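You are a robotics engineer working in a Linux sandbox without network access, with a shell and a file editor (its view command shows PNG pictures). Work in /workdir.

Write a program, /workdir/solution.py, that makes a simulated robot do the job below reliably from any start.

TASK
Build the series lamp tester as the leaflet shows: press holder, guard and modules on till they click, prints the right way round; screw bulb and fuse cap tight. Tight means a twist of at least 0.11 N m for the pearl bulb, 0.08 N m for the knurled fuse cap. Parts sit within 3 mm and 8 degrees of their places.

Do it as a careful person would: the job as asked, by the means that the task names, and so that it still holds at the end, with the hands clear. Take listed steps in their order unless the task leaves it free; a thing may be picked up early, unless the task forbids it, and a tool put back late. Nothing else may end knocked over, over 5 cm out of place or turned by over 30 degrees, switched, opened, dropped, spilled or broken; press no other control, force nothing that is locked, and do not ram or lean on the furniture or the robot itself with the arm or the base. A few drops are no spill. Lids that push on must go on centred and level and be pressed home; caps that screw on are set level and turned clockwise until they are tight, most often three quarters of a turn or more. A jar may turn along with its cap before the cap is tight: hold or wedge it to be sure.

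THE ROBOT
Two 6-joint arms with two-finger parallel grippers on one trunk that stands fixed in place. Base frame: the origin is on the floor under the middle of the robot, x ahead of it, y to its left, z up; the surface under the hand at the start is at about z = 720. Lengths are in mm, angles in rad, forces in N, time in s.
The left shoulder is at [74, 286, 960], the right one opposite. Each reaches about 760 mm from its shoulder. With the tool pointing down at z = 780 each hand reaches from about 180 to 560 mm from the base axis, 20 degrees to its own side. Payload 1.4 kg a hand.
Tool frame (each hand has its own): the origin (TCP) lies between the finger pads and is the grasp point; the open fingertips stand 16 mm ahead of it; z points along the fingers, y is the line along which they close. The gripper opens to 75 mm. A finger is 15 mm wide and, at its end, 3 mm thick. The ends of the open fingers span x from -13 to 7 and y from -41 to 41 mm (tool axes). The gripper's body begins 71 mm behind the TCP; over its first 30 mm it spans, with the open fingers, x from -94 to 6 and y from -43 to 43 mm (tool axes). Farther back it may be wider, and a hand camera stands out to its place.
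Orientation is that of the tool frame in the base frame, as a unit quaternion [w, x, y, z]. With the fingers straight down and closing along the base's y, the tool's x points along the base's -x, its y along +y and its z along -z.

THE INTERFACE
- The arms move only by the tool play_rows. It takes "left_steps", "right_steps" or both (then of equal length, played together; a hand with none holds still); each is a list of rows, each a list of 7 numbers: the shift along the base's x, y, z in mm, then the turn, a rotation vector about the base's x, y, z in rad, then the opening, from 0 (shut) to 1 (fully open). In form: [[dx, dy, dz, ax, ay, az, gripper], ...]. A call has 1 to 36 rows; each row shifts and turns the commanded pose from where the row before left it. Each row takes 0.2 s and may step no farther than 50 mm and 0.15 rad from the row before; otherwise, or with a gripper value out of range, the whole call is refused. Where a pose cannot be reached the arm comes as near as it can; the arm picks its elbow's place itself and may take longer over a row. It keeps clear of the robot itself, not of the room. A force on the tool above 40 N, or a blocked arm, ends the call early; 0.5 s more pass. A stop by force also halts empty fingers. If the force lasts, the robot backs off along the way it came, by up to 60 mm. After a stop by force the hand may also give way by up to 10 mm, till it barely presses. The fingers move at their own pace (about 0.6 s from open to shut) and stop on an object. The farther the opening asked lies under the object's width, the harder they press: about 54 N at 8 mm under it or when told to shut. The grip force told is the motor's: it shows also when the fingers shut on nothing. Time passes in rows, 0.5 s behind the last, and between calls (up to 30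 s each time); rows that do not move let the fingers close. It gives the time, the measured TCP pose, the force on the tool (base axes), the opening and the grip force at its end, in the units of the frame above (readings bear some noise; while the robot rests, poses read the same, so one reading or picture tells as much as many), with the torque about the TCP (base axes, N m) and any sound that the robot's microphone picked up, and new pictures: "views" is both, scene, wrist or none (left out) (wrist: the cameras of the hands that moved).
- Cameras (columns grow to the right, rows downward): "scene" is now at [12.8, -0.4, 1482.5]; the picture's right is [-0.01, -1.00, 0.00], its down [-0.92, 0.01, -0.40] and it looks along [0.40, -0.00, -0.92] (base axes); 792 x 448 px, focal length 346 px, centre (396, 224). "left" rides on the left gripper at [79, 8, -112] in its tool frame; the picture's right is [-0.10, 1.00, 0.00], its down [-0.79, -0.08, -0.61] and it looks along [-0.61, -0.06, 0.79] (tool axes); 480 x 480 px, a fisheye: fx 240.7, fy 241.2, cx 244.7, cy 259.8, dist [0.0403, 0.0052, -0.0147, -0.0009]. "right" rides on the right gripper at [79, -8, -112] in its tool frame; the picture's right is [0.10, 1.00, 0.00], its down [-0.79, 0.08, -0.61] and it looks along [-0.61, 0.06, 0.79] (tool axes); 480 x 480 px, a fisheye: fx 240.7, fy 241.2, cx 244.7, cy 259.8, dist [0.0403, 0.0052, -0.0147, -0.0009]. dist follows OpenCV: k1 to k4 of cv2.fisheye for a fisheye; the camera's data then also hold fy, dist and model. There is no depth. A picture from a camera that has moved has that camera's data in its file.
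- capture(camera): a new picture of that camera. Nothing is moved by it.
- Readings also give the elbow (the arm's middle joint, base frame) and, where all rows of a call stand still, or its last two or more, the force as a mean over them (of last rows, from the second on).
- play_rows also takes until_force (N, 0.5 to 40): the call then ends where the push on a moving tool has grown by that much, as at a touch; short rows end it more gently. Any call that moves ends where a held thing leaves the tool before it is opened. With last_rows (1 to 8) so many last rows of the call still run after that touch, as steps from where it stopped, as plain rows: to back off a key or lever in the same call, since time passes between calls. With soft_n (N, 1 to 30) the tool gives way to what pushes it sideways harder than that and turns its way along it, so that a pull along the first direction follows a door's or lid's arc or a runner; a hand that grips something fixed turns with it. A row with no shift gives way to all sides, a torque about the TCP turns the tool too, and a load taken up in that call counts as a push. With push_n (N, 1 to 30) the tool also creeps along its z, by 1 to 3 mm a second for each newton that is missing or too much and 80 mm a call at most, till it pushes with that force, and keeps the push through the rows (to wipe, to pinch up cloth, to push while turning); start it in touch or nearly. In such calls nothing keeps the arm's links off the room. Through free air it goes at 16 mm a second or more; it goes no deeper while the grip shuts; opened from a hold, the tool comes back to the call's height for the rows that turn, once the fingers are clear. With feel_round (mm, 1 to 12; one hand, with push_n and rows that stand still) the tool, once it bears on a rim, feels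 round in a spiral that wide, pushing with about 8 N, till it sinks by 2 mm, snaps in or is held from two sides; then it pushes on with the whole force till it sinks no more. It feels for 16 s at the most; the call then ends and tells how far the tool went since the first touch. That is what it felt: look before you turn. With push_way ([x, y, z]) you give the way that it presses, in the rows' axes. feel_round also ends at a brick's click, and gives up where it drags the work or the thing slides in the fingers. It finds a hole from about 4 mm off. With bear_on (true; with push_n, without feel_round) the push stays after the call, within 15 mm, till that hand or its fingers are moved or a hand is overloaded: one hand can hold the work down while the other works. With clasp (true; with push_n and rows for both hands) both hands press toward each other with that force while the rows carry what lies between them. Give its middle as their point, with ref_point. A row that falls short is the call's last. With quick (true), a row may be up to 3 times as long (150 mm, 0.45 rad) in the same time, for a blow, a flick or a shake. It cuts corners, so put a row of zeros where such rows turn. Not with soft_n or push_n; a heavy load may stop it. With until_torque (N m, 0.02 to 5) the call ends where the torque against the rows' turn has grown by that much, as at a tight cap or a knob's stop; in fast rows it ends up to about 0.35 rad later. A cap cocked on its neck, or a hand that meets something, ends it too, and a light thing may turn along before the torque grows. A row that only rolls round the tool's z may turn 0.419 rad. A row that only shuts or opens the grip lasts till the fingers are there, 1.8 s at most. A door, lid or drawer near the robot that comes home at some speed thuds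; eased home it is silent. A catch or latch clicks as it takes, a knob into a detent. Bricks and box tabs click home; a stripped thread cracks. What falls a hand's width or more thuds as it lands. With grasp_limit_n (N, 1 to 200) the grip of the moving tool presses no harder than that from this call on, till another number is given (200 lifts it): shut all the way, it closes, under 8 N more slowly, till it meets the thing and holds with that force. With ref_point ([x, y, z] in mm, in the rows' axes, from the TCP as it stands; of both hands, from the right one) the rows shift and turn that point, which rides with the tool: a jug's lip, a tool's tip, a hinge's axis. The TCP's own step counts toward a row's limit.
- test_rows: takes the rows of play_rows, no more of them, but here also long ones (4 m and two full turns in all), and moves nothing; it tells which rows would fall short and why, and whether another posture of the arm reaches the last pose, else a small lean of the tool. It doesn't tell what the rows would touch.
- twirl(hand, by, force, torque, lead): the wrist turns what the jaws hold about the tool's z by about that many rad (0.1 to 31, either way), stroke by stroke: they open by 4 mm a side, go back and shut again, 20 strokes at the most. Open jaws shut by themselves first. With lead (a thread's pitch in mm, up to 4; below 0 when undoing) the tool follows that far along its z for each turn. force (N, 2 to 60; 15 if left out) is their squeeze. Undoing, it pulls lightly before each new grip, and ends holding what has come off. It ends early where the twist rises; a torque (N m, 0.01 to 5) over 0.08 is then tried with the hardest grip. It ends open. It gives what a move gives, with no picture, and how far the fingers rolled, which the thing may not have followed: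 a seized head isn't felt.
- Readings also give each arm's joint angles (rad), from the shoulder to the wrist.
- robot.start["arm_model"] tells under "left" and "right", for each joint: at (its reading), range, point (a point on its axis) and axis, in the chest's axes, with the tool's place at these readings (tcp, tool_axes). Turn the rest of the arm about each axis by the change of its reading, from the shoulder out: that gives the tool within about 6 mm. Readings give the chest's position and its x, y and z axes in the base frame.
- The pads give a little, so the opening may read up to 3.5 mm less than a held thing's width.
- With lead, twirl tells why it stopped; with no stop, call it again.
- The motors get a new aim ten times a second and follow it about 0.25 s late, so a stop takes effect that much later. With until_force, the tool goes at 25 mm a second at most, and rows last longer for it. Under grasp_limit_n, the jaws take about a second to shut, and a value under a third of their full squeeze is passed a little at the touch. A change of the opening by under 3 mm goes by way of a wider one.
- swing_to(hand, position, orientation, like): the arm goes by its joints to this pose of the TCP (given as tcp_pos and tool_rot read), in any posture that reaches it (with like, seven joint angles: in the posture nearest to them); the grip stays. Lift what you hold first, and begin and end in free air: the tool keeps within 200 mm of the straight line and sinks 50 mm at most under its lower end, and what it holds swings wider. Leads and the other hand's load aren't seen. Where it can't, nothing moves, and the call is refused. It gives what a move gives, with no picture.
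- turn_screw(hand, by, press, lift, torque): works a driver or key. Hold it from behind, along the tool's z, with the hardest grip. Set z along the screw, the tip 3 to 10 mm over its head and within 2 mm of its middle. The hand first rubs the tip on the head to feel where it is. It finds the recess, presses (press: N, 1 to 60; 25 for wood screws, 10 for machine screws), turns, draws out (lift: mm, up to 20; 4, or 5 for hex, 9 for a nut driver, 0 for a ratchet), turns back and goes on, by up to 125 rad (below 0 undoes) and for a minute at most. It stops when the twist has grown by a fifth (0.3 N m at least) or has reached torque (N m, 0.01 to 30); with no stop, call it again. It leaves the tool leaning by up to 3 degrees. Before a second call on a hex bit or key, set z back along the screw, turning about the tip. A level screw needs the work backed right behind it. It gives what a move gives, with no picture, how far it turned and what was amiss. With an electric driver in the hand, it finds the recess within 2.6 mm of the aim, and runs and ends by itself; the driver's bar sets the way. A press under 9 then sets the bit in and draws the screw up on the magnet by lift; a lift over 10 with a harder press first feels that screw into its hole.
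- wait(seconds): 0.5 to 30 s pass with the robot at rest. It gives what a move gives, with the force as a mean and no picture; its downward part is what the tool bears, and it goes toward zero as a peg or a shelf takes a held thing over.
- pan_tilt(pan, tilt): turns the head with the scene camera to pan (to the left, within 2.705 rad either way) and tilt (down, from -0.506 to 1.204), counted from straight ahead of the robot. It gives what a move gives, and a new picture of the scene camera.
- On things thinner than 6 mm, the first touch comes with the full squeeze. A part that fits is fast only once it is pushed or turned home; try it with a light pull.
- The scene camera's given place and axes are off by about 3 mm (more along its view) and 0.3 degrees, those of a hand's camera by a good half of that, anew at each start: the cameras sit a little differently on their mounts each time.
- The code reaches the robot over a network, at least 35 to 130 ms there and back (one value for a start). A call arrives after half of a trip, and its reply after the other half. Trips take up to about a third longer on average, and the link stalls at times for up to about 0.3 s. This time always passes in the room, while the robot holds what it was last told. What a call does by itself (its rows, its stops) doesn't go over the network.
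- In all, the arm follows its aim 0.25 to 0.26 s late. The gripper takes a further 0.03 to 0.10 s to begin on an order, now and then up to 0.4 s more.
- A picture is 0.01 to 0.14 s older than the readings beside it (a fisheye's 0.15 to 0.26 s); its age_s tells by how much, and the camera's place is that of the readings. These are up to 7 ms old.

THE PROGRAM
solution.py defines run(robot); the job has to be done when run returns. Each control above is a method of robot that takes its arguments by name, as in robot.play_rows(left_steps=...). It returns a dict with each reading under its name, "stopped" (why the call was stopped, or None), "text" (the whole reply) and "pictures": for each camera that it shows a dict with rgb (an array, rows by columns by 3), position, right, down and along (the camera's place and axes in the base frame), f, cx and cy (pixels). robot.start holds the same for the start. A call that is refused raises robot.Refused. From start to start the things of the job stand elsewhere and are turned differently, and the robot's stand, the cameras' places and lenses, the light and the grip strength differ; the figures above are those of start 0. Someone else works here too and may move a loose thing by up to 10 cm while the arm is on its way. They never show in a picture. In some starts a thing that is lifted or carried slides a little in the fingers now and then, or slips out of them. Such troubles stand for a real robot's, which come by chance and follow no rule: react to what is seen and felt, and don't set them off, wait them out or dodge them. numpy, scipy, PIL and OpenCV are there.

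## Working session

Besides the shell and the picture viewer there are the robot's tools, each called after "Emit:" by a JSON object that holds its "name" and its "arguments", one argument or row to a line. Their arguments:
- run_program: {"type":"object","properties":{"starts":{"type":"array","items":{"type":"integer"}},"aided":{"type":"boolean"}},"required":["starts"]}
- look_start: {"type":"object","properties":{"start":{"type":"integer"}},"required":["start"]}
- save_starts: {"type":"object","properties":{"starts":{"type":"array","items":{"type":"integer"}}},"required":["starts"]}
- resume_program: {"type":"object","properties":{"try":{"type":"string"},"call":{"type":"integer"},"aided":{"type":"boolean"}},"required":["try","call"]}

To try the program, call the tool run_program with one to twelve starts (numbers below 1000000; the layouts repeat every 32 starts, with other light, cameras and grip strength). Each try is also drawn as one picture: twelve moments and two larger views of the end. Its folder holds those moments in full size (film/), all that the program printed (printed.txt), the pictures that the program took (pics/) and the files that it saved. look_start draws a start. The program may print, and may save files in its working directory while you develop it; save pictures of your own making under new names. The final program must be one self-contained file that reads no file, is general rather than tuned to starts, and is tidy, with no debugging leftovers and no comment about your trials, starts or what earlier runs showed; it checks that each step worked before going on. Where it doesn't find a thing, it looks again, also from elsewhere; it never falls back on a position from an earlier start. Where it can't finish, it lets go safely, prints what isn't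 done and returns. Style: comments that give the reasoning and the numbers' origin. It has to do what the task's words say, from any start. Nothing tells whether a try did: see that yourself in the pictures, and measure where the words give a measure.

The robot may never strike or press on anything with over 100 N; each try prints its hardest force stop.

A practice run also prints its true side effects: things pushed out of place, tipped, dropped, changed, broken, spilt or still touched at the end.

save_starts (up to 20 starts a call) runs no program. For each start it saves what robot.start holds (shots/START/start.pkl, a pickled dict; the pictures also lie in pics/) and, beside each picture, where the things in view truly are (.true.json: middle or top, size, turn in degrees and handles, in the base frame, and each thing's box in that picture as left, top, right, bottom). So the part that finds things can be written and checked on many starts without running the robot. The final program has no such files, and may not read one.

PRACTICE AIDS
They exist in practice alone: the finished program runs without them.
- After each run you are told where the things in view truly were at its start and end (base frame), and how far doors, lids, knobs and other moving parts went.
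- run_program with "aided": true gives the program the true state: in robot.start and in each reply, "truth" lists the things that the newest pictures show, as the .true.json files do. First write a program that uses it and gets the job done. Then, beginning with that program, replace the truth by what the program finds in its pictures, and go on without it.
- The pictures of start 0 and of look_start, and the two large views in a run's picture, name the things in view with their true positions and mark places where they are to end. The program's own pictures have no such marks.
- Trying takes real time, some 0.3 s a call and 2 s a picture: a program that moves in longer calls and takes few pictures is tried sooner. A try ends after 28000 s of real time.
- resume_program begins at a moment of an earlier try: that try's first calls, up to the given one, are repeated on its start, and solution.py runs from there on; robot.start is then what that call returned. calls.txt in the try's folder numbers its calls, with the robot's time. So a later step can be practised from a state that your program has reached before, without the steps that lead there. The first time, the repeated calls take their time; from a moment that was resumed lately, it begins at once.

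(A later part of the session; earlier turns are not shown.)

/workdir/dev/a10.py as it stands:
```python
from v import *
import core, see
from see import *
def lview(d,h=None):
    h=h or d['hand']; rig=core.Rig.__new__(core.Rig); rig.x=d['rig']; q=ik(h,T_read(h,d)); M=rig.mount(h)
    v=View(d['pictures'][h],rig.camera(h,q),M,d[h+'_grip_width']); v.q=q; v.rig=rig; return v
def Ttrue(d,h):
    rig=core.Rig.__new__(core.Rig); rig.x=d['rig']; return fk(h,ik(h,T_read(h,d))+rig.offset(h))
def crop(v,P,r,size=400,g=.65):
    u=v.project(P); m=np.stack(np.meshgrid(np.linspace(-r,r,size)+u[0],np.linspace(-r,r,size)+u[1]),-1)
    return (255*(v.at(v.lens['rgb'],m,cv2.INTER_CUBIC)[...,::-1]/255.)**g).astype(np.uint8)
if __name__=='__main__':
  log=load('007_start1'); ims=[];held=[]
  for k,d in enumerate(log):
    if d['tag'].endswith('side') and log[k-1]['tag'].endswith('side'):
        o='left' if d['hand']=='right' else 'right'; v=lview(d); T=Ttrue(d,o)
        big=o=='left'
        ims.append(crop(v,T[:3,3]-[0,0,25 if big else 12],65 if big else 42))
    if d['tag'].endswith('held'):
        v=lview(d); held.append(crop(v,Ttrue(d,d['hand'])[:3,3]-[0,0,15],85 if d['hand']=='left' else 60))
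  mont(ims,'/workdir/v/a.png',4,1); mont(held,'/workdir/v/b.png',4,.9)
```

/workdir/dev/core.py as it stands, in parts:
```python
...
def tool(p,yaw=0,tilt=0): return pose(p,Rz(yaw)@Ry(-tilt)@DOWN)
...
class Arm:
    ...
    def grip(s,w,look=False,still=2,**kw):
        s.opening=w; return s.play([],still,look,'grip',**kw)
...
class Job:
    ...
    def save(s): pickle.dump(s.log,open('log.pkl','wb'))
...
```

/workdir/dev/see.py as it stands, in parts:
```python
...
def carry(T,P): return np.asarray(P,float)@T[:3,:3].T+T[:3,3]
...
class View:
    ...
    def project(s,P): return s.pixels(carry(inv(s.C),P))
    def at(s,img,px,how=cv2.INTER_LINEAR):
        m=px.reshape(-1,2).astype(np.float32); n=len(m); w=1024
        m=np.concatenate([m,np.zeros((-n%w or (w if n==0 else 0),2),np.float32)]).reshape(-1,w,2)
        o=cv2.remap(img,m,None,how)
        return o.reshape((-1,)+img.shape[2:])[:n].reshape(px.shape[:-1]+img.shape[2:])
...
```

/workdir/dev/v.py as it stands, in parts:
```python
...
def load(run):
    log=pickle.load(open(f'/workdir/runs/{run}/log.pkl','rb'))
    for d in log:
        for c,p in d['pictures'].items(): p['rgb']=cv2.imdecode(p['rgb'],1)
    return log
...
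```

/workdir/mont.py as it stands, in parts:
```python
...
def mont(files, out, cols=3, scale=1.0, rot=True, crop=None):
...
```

Emit:
{"name": "run_program", "arguments": {
  "starts": [1,2,3,23],
  "aided": true
}}

```text
start 1: the program ran to its end; ended at 437 s after 207 calls; force stops 0; side effects: none; picture: runs/012_start1/film.png
truly, at the start (base frame, mm): beige fuse middle [409.0, -284.0, 739.0], turned -84.0 degrees; voltmeter middle [526.0, -357.0, 753.0], turned -84.0 degrees; switch module middle [512.0, -278.0, 754.0], turned -84.0 degrees; outlet module middle [432.0, -372.0, 751.0], turned -84.0 degrees; knurled fuse cap middle [322.0, -188.0, 731.0], turned -133.0 degrees; lamp holder middle [359.0, 316.0, 773.0], turned -82.0 degrees; pearl bulb middle [464.0, 106.0, 757.0], turned -117.0 degrees; bulb guard middle [454.0, 290.0, 794.0], turned -82.0 degrees; lamp parts pad middle [409.0, 283.0, 732.0], turned -82.0 degrees; tester case middle [465.0, -100.0, 750.0], turned -90.0 degrees; module pad middle [473.0, -328.0, 728.0], turned -84.0 degrees
truly, at the end (base frame, mm): beige fuse middle [496.0, -188.0, 774.0], turned -90.0 degrees; voltmeter middle [526.0, -357.0, 753.0], turned -84.0 degrees; switch module middle [512.0, -278.0, 754.0], turned -84.0 degrees; outlet module middle [432.0, -372.0, 751.0], turned -84.0 degrees; knurled fuse cap middle [496.0, -189.0, 785.0], turned -137.0 degrees; lamp holder middle [359.0, 316.0, 773.0], turned -82.0 degrees; pearl bulb middle [464.0, 106.0, 757.0], turned -117.0 degrees; bulb guard middle [454.0, 290.0, 794.0], turned -82.0 degrees; tester case middle [464.0, -101.0, 750.0], turned -91.0 degrees; module pad middle [472.0, -328.0, 728.0], turned -84.0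 degrees; lamp parts pad middle [409.0, 283.0, 732.0], turned -82.0 degrees; lamp tester leaflet middle [753.0, -126.0, 853.0], turned -96.0 degrees
1
stroke 3 limit 8 grip 9.8 turned 91.0 z [777.0, 799.0] tcp [493.5, -187.5, 804.4] case [465.0, -100.0] -90.0 4/0.03 4/0.02 5/0.0 8/0.03 3/0.04 4/0.06
stroke 4 limit 8 grip 10.3 turned 90.0 z [777.0, 798.0] tcp [494.1, -187.8, 804.1] case [465.0, -100.0] -90.0 3/0.0 3/0.01 9/0.04 1/0.04 0/0.07 6/0.05
stroke 5 limit 8 grip 10.0 turned 90.0 z [776.0, 798.0] tcp [493.9, -187.6, 803.5] case [465.0, -100.0] -90.0 1/0.05 -1/0.04 5/0.1 7/0.06 7/0.05 3/0.05
stroke 6 limit 8 grip 10.0 turned 91.0 z [776.0, 798.0] tcp [493.9, -187.9, 803.7] case [465.0, -100.0] -90.0 3/0.03 5/0.04 3/0.03 1/0.06 9/0.04 6/0.02
stroke 7 limit 8 grip 9.5 turned 90.0 z [776.0, 797.0] tcp [494.0, -187.8, 803.8] case [465.0, -100.0] -90.0 3/0.0 7/0.05 4/0.08 3/0.02 6/-0.01 5/0.02
stroke 8 limit 8 grip 10.1 turned 90.0 z [775.0, 797.0] tcp [493.3, -187.9, 803.3] case [464.0, -100.0] -90.0 4/0.01 5/0.04 5/0.03 3/0.02 10/0.01 5/0.04
stroke 9 limit 8 grip 10.0 turned 91.0 z [775.0, 796.0] tcp [494.2, -188.0, 803.6] case [464.0, -100.0] -90.0 8/0.02 1/0.05 3/0.02 9/0.08 6/0.03 7/0.04
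stroke 10 limit 8 grip 10.1 turned 90.0 z [774.0, 796.0] tcp [493.4, -187.6, 802.4] case [464.0, -100.0] -90.0 5/0.03 7/0.04 2/0.02 5/-0.01 1/0.03 3/0.01
stroke 11 limit 8 grip 10.1 turned 90.0 z [774.0, 796.0] tcp [494.0, -188.1, 802.4] case [464.0, -100.0] -90.0 3/0.01 5/0.04 7/0.01 9/0.05 10/0.07 13/0.13
stroke 12 limit 8 grip 5.2 turned 1.0 z [774.0, 796.0] tcp [492.3, -187.2, 801.6] case [464.0, -100.0] -90.0 7/0.09 2/0.08 12/0.05 8/0.05 5/0.05 13/0.07
stroke 13 limit 12.0 grip 7.4 turned 0.0 z [774.0, 796.0] tcp [493.2, -187.9, 802.1] case [464.0, -100.0] -90.0 14/0.06 9/0.06 10/0.1 13/0.07 12/0.08 8/0.1
stroke 14 limit 18.0 grip 16.2 turned 9.0 z [774.0, 796.0] tcp [492.3, -187.1, 801.4] case [464.0, -100.0] -90.0 22/0.2 6/0.06 21/0.16 10/0.08 21/0.2 8/0.06
stroke 15 limit 27.0 grip 25.0 turned 0.0 z [774.0, 796.0] tcp [489.0, -187.0, 802.5] case [464.0, -100.0] -91.0 28/0.23 10/0.12 29/0.29 10/0.13 31/0.24 17/0.06
stroke 16 limit 40.5 grip 35.3 turned 0.0 z [774.0, 796.0] tcp [485.7, -186.0, 802.4] case [464.0, -101.0] -91.0 35/0.33 19/0.23 40/0.38 27/0.24 40/0.32 22/0.1
stroke 17 limit 60.75 grip 50.1 turned 0.0 z [774.0, 796.0] tcp [485.3, -185.9, 801.3] case [464.0, -101.0] -91.0 42/0.46 37/0.32 47/0.46 41/0.35 56/0.46 32/0.19
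  off t=437.2 tcp [483.6, -189.0, 848.4] F [0.5, -0.1, -0.1] M [0.0, -0.04, -0.01] w 58.3 | knurle [ 32. -88.] z 785.0 [774.0, 796.0] yaw -137.0 tilt 0 case [464.0, -101.0] -91.0

start 2: the program crashed; ended at 29 s after 14 calls; force stops 0; side effects: none; picture: runs/012_start2/film.png
truly, at the start (base frame, mm): beige fuse middle [379.0, -138.0, 739.0], turned -84.0 degrees; voltmeter middle [496.0, -210.0, 753.0], turned -84.0 degrees; switch module middle [482.0, -131.0, 754.0], turned -84.0 degrees; outlet module middle [402.0, -226.0, 751.0], turned -84.0 degrees; knurled fuse cap middle [336.0, -44.0, 731.0], turned -116.0 degrees; lamp holder middle [367.0, 423.0, 773.0], turned -70.0 degrees; pearl bulb middle [354.0, 233.0, 757.0], turned -175.0 degrees; bulb guard middle [465.0, 416.0, 794.0], turned -70.0 degrees; module pad middle [442.0, -181.0, 728.0], turned -84.0 degrees; tester case middle [465.0, 50.0, 750.0], turned -90.0 degrees; lamp parts pad middle [423.0, 401.0, 732.0], turned -70.0 degrees
truly, at the end (base frame, mm): beige fuse middle [379.0, -138.0, 739.0], turned -84.0 degrees; voltmeter middle [496.0, -210.0, 753.0], turned -84.0 degrees; switch module middle [482.0, -131.0, 754.0], turned -84.0 degrees; outlet module middle [402.0, -226.0, 751.0], turned -84.0 degrees; knurled fuse cap middle [336.0, -44.0, 731.0], turned -116.0 degrees; lamp holder middle [403.0, 283.0, 750.0], turned 89.0 degrees; pearl bulb middle [354.0, 233.0, 757.0], turned -175.0 degrees; bulb guard middle [465.0, 416.0, 794.0], turned -70.0 degrees; tester case middle [465.0, 50.0, 750.0], turned -90.0 degrees; lamp tester leaflet middle [767.0, 108.0, 853.0], turned -71.0 degrees; lamp parts pad middle [423.0, 401.0, 732.0], turned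 -70.0 degrees; module pad middle [442.0, -181.0, 728.0], turned -84.0 degrees
case 0.99 188 [-8.8  1.8 -2.3] [-1.3  4.9  0.7]
case 0.99 244 [-0.4 -1.1  3.2] [ 0.1  0.6 -0.4]
lamp holder 0.86 188 [ 1.4 -8.4 -5.9] [-0.  -0.4  0. ]
 at [-1.5  1.4 -1.4] [-0.1  0.5 -0.3]
 at [1.2 0.6 0.7] [-0.1 -0.3  0.1]
 width 38.8
   [12 ] stopped in row 9 (left hand): the held thing left the tool; the commanded pose is now the measured one ['stopped in row 9 (left hand): the held thing left the tool; the commanded pose is now the measured one']
  hover t=29.1 tcp [473.7, 125.0, 828.8] F [0.9, 0.0, 0.2] M [0.03, 0.02, 0.02] w 0.0 | lamp h [-62. 233.] z 750.0 [708.0, 793.0] yaw 89.0 tilt 118 case [465.0, 50.0] -90.0
Traceback (most recent call last):
  File "solution.py", line 5, in run
    try: work(j)
         ~~~~^^^
  File "solution.py", line 23, in work
    n='lamp holder'; H=tpick(j,arm,n,42,40,.3,yaw=0); T=tinsert(j,arm,n,H,(12,68),770,yaw=yaw_of(tpose(j.truth[n])))
                                                        ~~~~~~~^^^^^^^^^^^^^^^^^^^^^^^^^^^^^^^^^^^^^^^^^^^^^^^^^^^^^
  File "/workdir/dev/exp2.py", line 49, in tinsert
    land(arm,up(T,3),True,'near'); st(j,arm,n,'near')
    ~~~~^^^^^^^^^^^^^^^^^^^^^^^^^
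  File "/workdir/dev/exp2.py", line 7, in land
    if np.linalg.norm(gap(T,arm.T)[:3])>12 or np.linalg.norm(gap(T,arm.T)[3:])>.04: arm.go(T,still=0)
                                                                                    ~~~~~~^^^^^^^^^^^
  File "/workdir/dev/core.py", line 59, in go
    q0,q1=s.q,s.joints(T); A,B=fk(s.h,q0),fk(s.h,q1); g=gap(B,A)
                                          ~~^^^^^^^^
  File "/workdir/dev/k.py", line 23, in fk
    R=R@rot(AX[i]*q[i]); p=p+R@LINK[i]
                  ~^^^
TypeError: 'NoneType' object is not subscriptable

start 3: the program crashed; ended at 370 s after 182 calls; force stops 0; side effects: none; picture: runs/012_start3/film.png
truly, at the start (base frame, mm): beige fuse middle [403.0, -174.0, 739.0], turned -105.0 degrees; voltmeter middle [486.0, -284.0, 753.0], turned -105.0 degrees; switch module middle [502.0, -205.0, 754.0], turned -105.0 degrees; outlet module middle [393.0, -264.0, 751.0], turned -105.0 degrees; knurled fuse cap middle [346.0, -97.0, 731.0], turned 41.0 degrees; lamp holder middle [412.0, 418.0, 773.0], turned -72.0 degrees; pearl bulb middle [343.0, 219.0, 757.0], turned 132.0 degrees; bulb guard middle [510.0, 407.0, 794.0], turned -72.0 degrees; module pad middle [447.0, -237.0, 728.0], turned -105.0 degrees; tester case middle [465.0, 0.0, 750.0], turned -90.0 degrees; lamp parts pad middle [467.0, 393.0, 732.0], turned -72.0 degrees; lamp tester leaflet middle [760.0, -81.0, 853.0], turned -98.0 degrees
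truly, at the end (base frame, mm): beige fuse middle [403.0, -174.0, 739.0], turned -105.0 degrees; voltmeter middle [486.0, -284.0, 753.0], turned -105.0 degrees; switch module middle [502.0, -205.0, 754.0], turned -105.0 degrees; outlet module middle [393.0, -264.0, 751.0], turned -105.0 degrees; knurled fuse cap middle [346.0, -97.0, 731.0], turned 41.0 degrees; lamp holder middle [478.0, 68.0, 781.0], turned -76.0 degrees; pearl bulb middle [478.0, 68.0, 823.0], turned -49.0 degrees; bulb guard middle [510.0, 407.0, 794.0], turned -72.0 degrees; tester case middle [465.0, 0.0, 750.0], turned -90.0 degrees; lamp tester leaflet middle [760.0, -81.0, 853.0], turned -98.0 degrees; module pad middle [447.0, -237.0, 728.0], turned -105.0 degrees; lamp parts pad middle [467.0, 393.0, 732.0], turned -72.0 degrees
 841.4] case [465.0, 0.0] -90.0 21/0.19 17/0.16 17/0.1 21/0.12 24/0.12 22/0.09
stroke 11 limit 9.0 grip 7.7 turned 0.0 z [786.0, 860.0] tcp [475.1, 69.7, 842.5] case [465.0, 0.0] -90.0 27/0.21 32/0.25 23/0.2 34/0.23 35/0.23 28/0.22
stroke 12 limit 13.5 grip 11.0 turned 0.0 z [786.0, 860.0] tcp [474.9, 69.9, 842.8] case [465.0, 0.0] -90.0 33/0.28 39/0.33 35/0.32 39/0.33 39/0.32 38/0.28
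stroke 13 limit 20.25 grip 9.4 turned 0.0 z [786.0, 860.0] tcp [485.1, 50.2, 843.0] case [465.0, 0.0] -90.0 51/0.38 67/0.5 62/0.5 45/0.43 12/0.2 -11/0.06
stroke 14 limit 30.375 grip 28.1 turned 0.0 z [786.0, 860.0] tcp [480.0, 59.4, 841.1] case [465.0, 0.0] -90.0 64/0.59 106/0.85 90/0.73 85/0.76 94/0.88 49/0.51
   [180 turn] stopped in row 7 (left hand): the held thing left the tool; the commanded pose is now the measured one ['stopped in row 7 (left hand): the held thing left the tool; the commanded pose is now the measured one']
stroke 15 limit 45.5625 grip 0.4 turned 0.0 z [786.0, 860.0] tcp [487.8, 42.6, 844.9] case [465.0, 0.0] -90.0 98/0.85 138/1.13 107/0.9 103/0.82 20/0.28 -15/0.03
Traceback (most recent call last):
  File "solution.py", line 5, in run
    try: work(j)
         ~~~~^^^
  File "solution.py", line 27, in work
    screw(j,arm,n,44,H,6)
    ~~~~~^^^^^^^^^^^^^^^^
  File "/workdir/dev/exp2.py", line 75, in screw
    arm.grip(w+12,still=1); arc(a0,span/2); arm.grip(0,still=1,grasp_limit_n=limit); y0=j.truth[n]['yaw']
                            ~~~^^^^^^^^^^^
  File "/workdir/dev/exp2.py", line 71, in arc
    r=arm.play([fk(h,q+HALF*np.clip(d/.004,-1,1)) for q,d in zip(qs[1:],np.diff(qs,axis=0))],still,look,tag)
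  File "/workdir/dev/core.py", line 57, in play
    return s.job.call('play_rows',tag,s.h,**{s.h+'_steps':rows},views='wrist' if look else 'none',**kw)
           ~~~~~~~~~~^^^^^^^^^^^^^^^^^^^^^^^^^^^^^^^^^^^^^^^^^^^^^^^^^^^^^^^^^^^^^^^^^^^^^^^^^^^^^^^^^^
  File "/workdir/dev/core.py", line 86, in call
    r=getattr(s.robot,fn)(**kw); s.r={**s.r,**r}; s.r['pictures']=r.get('pictures') or {}
Refused: row 1 steps farther than a row can; nothing moved

start 23: the program ran to its end; ended at 397 s after 199 calls; force stops 0; side effects: none; picture: runs/012_start23/film.png
truly, at the start (base frame, mm): beige fuse middle [416.0, -216.0, 739.0], turned -90.0 degrees; voltmeter middle [524.0, -301.0, 753.0], turned -90.0 degrees; switch module middle [519.0, -221.0, 754.0], turned -90.0 degrees; outlet module middle [429.0, -306.0, 751.0], turned -90.0 degrees; knurled fuse cap middle [335.0, -206.0, 731.0], turned -62.0 degrees; lamp holder middle [443.0, 404.0, 773.0], turned -106.0 degrees; pearl bulb middle [486.0, 123.0, 757.0], turned -4.0 degrees; bulb guard middle [518.0, 340.0, 794.0], turned -106.0 degrees; module pad middle [474.0, -266.0, 728.0], turned -90.0 degrees; tester case middle [465.0, -50.0, 750.0], turned -90.0 degrees; lamp parts pad middle [475.0, 353.0, 732.0], turned -106.0 degrees
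truly, at the end (base frame, mm): beige fuse middle [498.0, -138.0, 774.0], turned -89.0 degrees; voltmeter middle [524.0, -301.0, 753.0], turned -90.0 degrees; switch module middle [519.0, -221.0, 754.0], turned -90.0 degrees; outlet module middle [429.0, -306.0, 751.0], turned -90.0 degrees; knurled fuse cap middle [497.0, -138.0, 785.0], turned -62.0 degrees; lamp holder middle [443.0, 404.0, 773.0], turned -106.0 degrees; pearl bulb middle [486.0, 123.0, 757.0], turned -4.0 degrees; bulb guard middle [518.0, 340.0, 794.0], turned -106.0 degrees; tester case middle [465.0, -50.0, 750.0], turned -90.0 degrees; module pad middle [474.0, -266.0, 728.0], turned -90.0 degrees; lamp parts pad middle [475.0, 353.0, 732.0], turned -106.0 degrees; lamp tester leaflet middle [776.0, -134.0, 853.0], turned -75.0 degrees
6, -139.4, 801.9] case [465.0, -50.0] -90.0 0/0.02 3/0.0 4/0.08 5/0.08 3/0.04 4/0.06
stroke 5 limit 8 grip 9.2 turned 90.0 z [776.0, 798.0] tcp [494.0, -139.3, 801.3] case [465.0, -50.0] -90.0 3/0.0 10/0.04 8/0.03 8/0.03 5/0.06 4/0.03
stroke 6 limit 8 grip 7.1 turned 90.0 z [776.0, 797.0] tcp [493.9, -139.1, 800.9] case [465.0, -50.0] -90.0 6/0.03 -1/0.04 4/-0.03 8/0.04 5/0.02 9/0.06
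stroke 7 limit 8 grip 10.1 turned 90.0 z [776.0, 797.0] tcp [494.3, -139.5, 799.9] case [465.0, -50.0] -90.0 2/0.04 2/0.03 4/0.02 8/0.03 7/0.01 6/0.02
stroke 8 limit 8 grip 10.6 turned 91.0 z [775.0, 797.0] tcp [493.8, -139.3, 800.6] case [465.0, -50.0] -90.0 8/0.01 3/0.04 8/0.01 7/0.04 5/0.03 6/0.03
stroke 9 limit 8 grip 10.9 turned 90.0 z [775.0, 796.0] tcp [495.0, -139.8, 799.1] case [465.0, -50.0] -90.0 3/0.02 1/0.01 8/0.02 1/0.03 5/0.02 2/0.09
stroke 10 limit 8 grip 10.6 turned 91.0 z [774.0, 796.0] tcp [494.2, -139.3, 798.6] case [465.0, -50.0] -90.0 8/0.02 1/0.02 4/0.05 2/-0.02 5/0.05 2/0.02
stroke 11 limit 8 grip 9.7 turned 85.0 z [774.0, 796.0] tcp [494.1, -139.2, 798.3] case [465.0, -50.0] -90.0 3/0.03 6/0.05 -0/0.04 7/0.04 11/0.11 14/0.17
stroke 12 limit 8 grip 8.6 turned 0.0 z [774.0, 796.0] tcp [494.7, -139.7, 797.8] case [465.0, -50.0] -90.0 12/0.13 10/0.14 10/0.12 11/0.12 7/0.11 14/0.15
stroke 13 limit 12.0 grip 8.7 turned 0.0 z [774.0, 796.0] tcp [500.4, -140.9, 797.3] case [465.0, -50.0] -90.0 16/0.1 14/0.12 15/0.13 15/0.13 7/0.12 2/0.11
stroke 14 limit 18.0 grip 14.3 turned 0.0 z [774.0, 796.0] tcp [500.4, -141.0, 797.5] case [465.0, -50.0] -90.0 14/0.15 18/0.24 16/0.17 23/0.23 15/0.14 2/0.14
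stroke 15 limit 27.0 grip 24.8 turned 1.0 z [774.0, 796.0] tcp [496.2, -140.0, 796.9] case [465.0, -50.0] -90.0 18/0.19 31/0.33 14/0.17 37/0.37 13/0.16 28/0.3
   [187 turn] stopped in row 7 (right hand): the held thing left the tool; the commanded pose is now the measured one ['stopped in row 7 (right hand): the held thing left the tool; the commanded pose is now the measured one']
stroke 16 limit 40.5 grip 25.4 turned 0.0 z [774.0, 796.0] tcp [509.4, -141.9, 800.5] case [465.0, -50.0] -90.0 30/0.26 35/0.33 36/0.39 29/0.34 -13/0.02 -11/0.03
stroke 17 limit 60.75 grip 49.6 turned 1.0 z [774.0, 796.0] tcp [492.7, -139.7, 796.9] case [465.0, -50.0] -90.0 58/0.45 56/0.38 57/0.41 53/0.55 47/0.37 54/0.42
  off t=396.7 tcp [486.1, -140.4, 838.5] F [2.2, 0.2, -0.5] M [0.01, 0.01, 0.04] w 57.6 | knurle [ 32. -88.] z 785.0 [774.0, 796.0] yaw -62.0 tilt 0 case [465.0, -50.0] -90.0
```

```bash
cd /workdir/dev
cat > a14.py <<'E'
from a10 import *
log=load('012_start1'); ims=[]
for k,d in enumerate(log):
    if d['tag']=='side':
        o='right'; v=lview(d); T=Ttrue(d,o); e=carry(inv(T),v.C[:3,3]); print(k,e.round(0))
        s=3; X,Zz=np.meshgrid(np.arange(-140,140,1/s),np.arange(-230,50,1/s))
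        P=np.stack([X,0*X+37,Zz],-1) if not ims else np.stack([0*X,X,Zz],-1)
        im=v.at(v.lens['rgb'],v.project(carry(T,P)),cv2.INTER_CUBIC)[...,::-1]
        im=(255*(im/255.)**.5).astype(np.uint8).copy()
        for a in range(-140,140,20): cv2.line(im,((a+140)*s,0),((a+140)*s,840),(0,255,255),1); cv2.putText(im,str(a),((a+140)*s,835),0,.4,(0,0,255))
        for a in range(-220,50,20): cv2.line(im,(0,(a+230)*s),(840,(a+230)*s),(0,255,255),1); cv2.putText(im,str(a),(0,(a+230)*s),0,.4,(0,0,255))
        ims.append(im)
mont(ims,'/workdir/v/a.png',2,1,rot=False)
E
python3 a14.py; grep -h stroke ../runs/012_start3/printed.txt | head -12 | cut -c1-200; cat ../runs/012_start2/calls.txt | tail -5
```

```text
7 [ -27.  297. -170.]
9 [-297.  -25. -171.]
stroke 0 limit 6 grip 6.2 turned 91.0 z [794.0, 868.0] tcp [475.2, 72.3, 850.5] case [465.0, 0.0] -90.0 4/-0.02 4/0.04 5/0.01 7/0.01 4/0.08 6/0.05
stroke 1 limit 6 grip 6.8 turned 91.0 z [793.0, 867.0] tcp [475.1, 70.9, 849.8] case [465.0, 0.0] -90.0 10/0.04 10/0.06 7/0.0 9/0.05 6/0.04 7/0.04
stroke 2 limit 6 grip 7.7 turned 92.0 z [792.0, 867.0] tcp [474.7, 72.3, 849.1] case [465.0, 0.0] -90.0 10/0.04 7/0.06 9/0.05 11/0.05 10/0.06 10/0.01
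stroke 3 limit 6 grip 7.2 turned 91.0 z [791.0, 866.0] tcp [475.5, 71.0, 848.1] case [465.0, 0.0] -90.0 4/0.04 6/0.01 12/0.03 8/0.04 5/0.02 8/0.08
stroke 4 limit 6 grip 9.8 turned 91.0 z [791.0, 865.0] tcp [475.4, 71.2, 847.2] case [465.0, 0.0] -90.0 9/0.04 5/0.01 8/-0.01 5/0.04 6/0.02 6/0.06
stroke 5 limit 6 grip 6.6 turned 91.0 z [790.0, 864.0] tcp [475.5, 71.0, 846.1] case [465.0, 0.0] -90.0 8/0.03 4/0.04 7/0.03 8/0.06 9/0.03 6/0.04
stroke 6 limit 6 grip 7.4 turned 91.0 z [789.0, 863.0] tcp [475.0, 70.6, 845.5] case [465.0, 0.0] -90.0 8/0.01 6/0.04 12/0.05 8/0.06 7/0.04 11/0.08
stroke 7 limit 6 grip 6.9 turned 91.0 z [788.0, 862.0] tcp [475.6, 71.5, 844.0] case [465.0, 0.0] -90.0 9/0.04 10/0.06 8/0.02 6/0.05 10/0.02 9/0.03
stroke 8 limit 6 grip 6.7 turned 91.0 z [787.0, 861.0] tcp [475.1, 71.1, 843.9] case [465.0, 0.0] -90.0 6/0.05 11/0.07 6/0.08 6/0.05 12/0.01 9/0.07
stroke 9 limit 6 grip 6.2 turned 82.0 z [786.0, 860.0] tcp [474.9, 71.2, 841.6] case [465.0, 0.0] -90.0 9/0.02 9/0.07 8/0.03 13/0.15 26/0.17 26/0.22
stroke 10 limit 6 grip 3.9 turned 0.0 z [786.0, 860.0] tcp [473.9, 71.9, 841.4] case [465.0, 0.0] -90.0 21/0.19 17/0.16 17/0.1 21/0.12 24/0.12 22/0.09
stroke 11 limit 9.0 grip 7.7 turned 0.0 z [786.0, 860.0] tcp [475.1, 69.7, 842.5] case [465.0, 0.0] -90.0 27/0.21 32/0.25 23/0.2 34/0.23 35/0.23 28/0.22
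10 21.0 s play_rows
11 22.2 s play_rows
12 24.5 s play_rows
13 26.1 s play_rows
14 29.1 s play_rows
```

View /workdir/v/a.png

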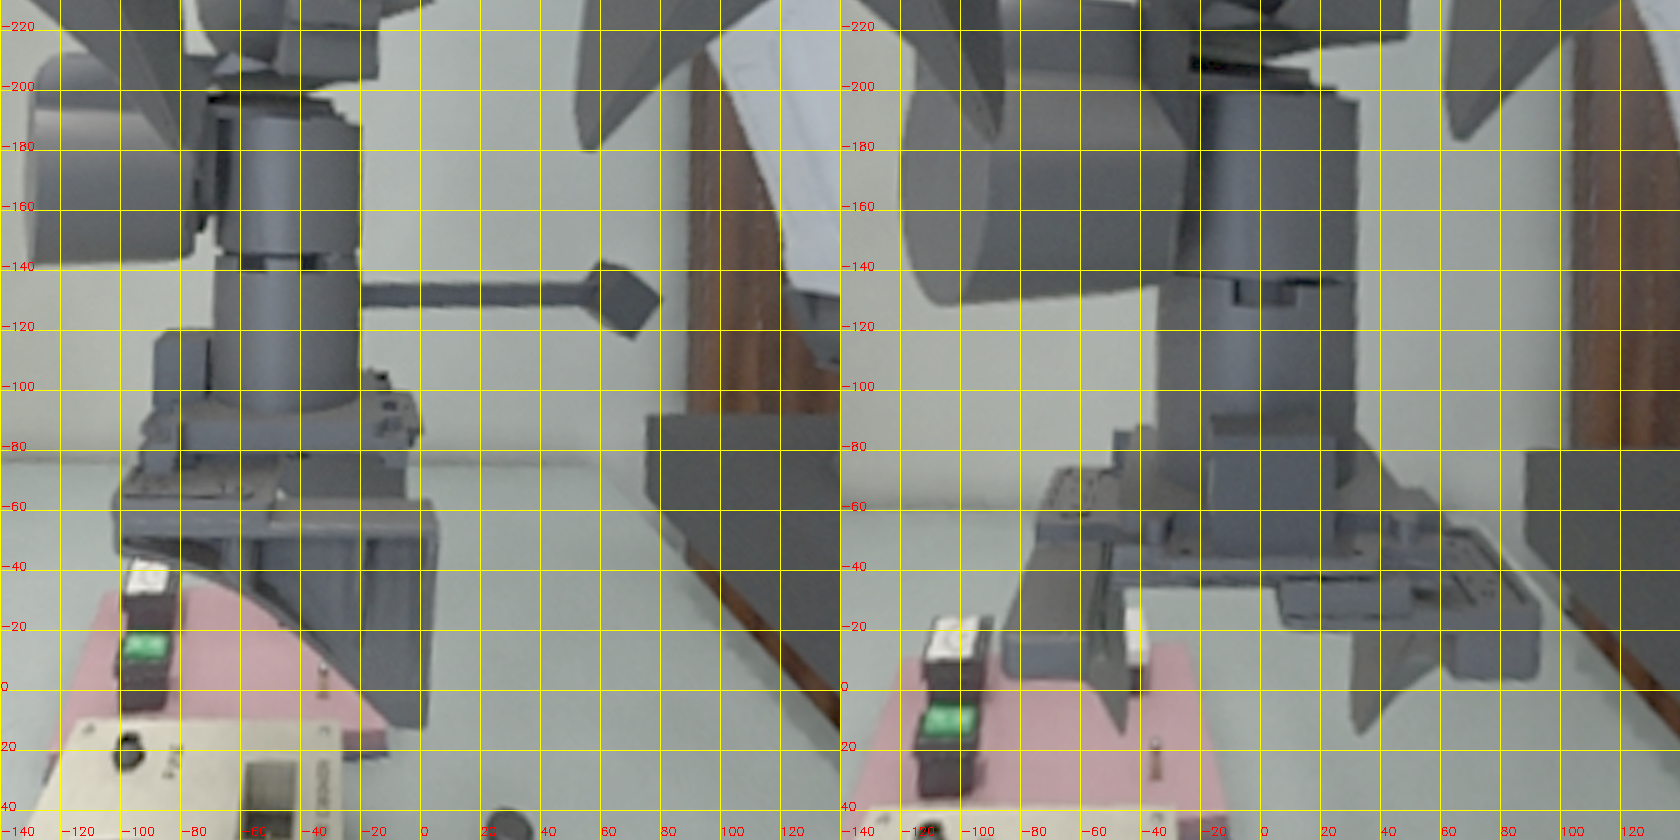

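View /workdir/runs/012_start2/film.png

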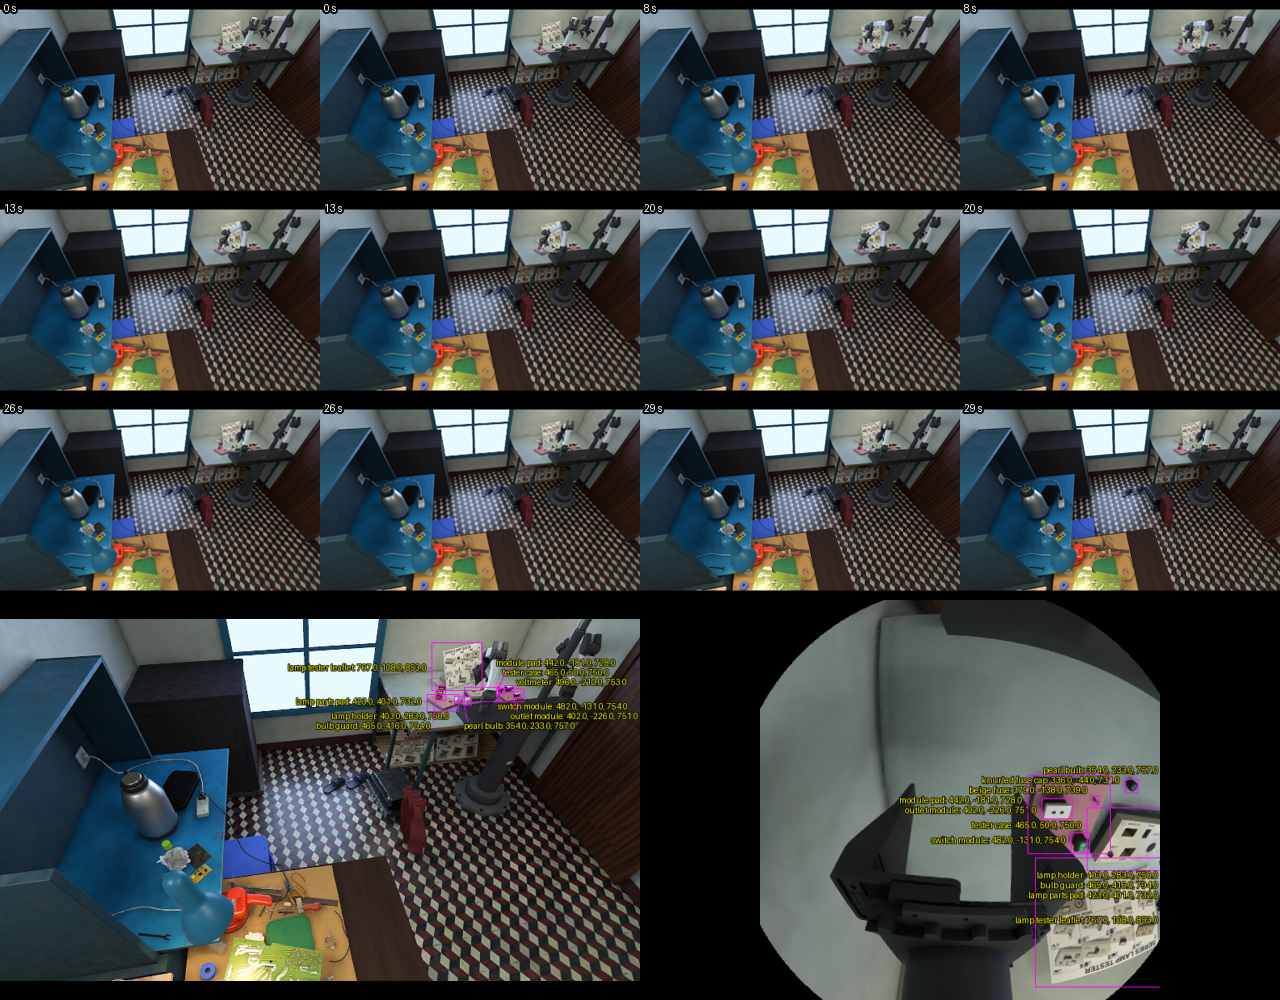

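```bash
cd /workdir/dev
cat > /workdir/solution.py <<'E'
import sys; sys.path.insert(0,'/workdir/dev')
from exp2 import *
def run(robot):
    j=Job(robot)
    try: work(j)
    finally: j.save()
def work(j):
    L,R=j.arms['left'],j.arms['right']
    L.go(tool([300,400,950])); R.go(tool([300,-400,950]))
    for arm,s in ((R,-1),(L,1)):
        for x,y,yaw,t in ((370,390,.4,0),(550,350,0,.3),(540,110,-.3,.3),(370,90,0,0)):
            arm.go(tool([x,y*s,930],yaw*s,t),True,tag='survey')
        arm.go(tool([300,400*s,950]))
E
```

```text
(no output)
```

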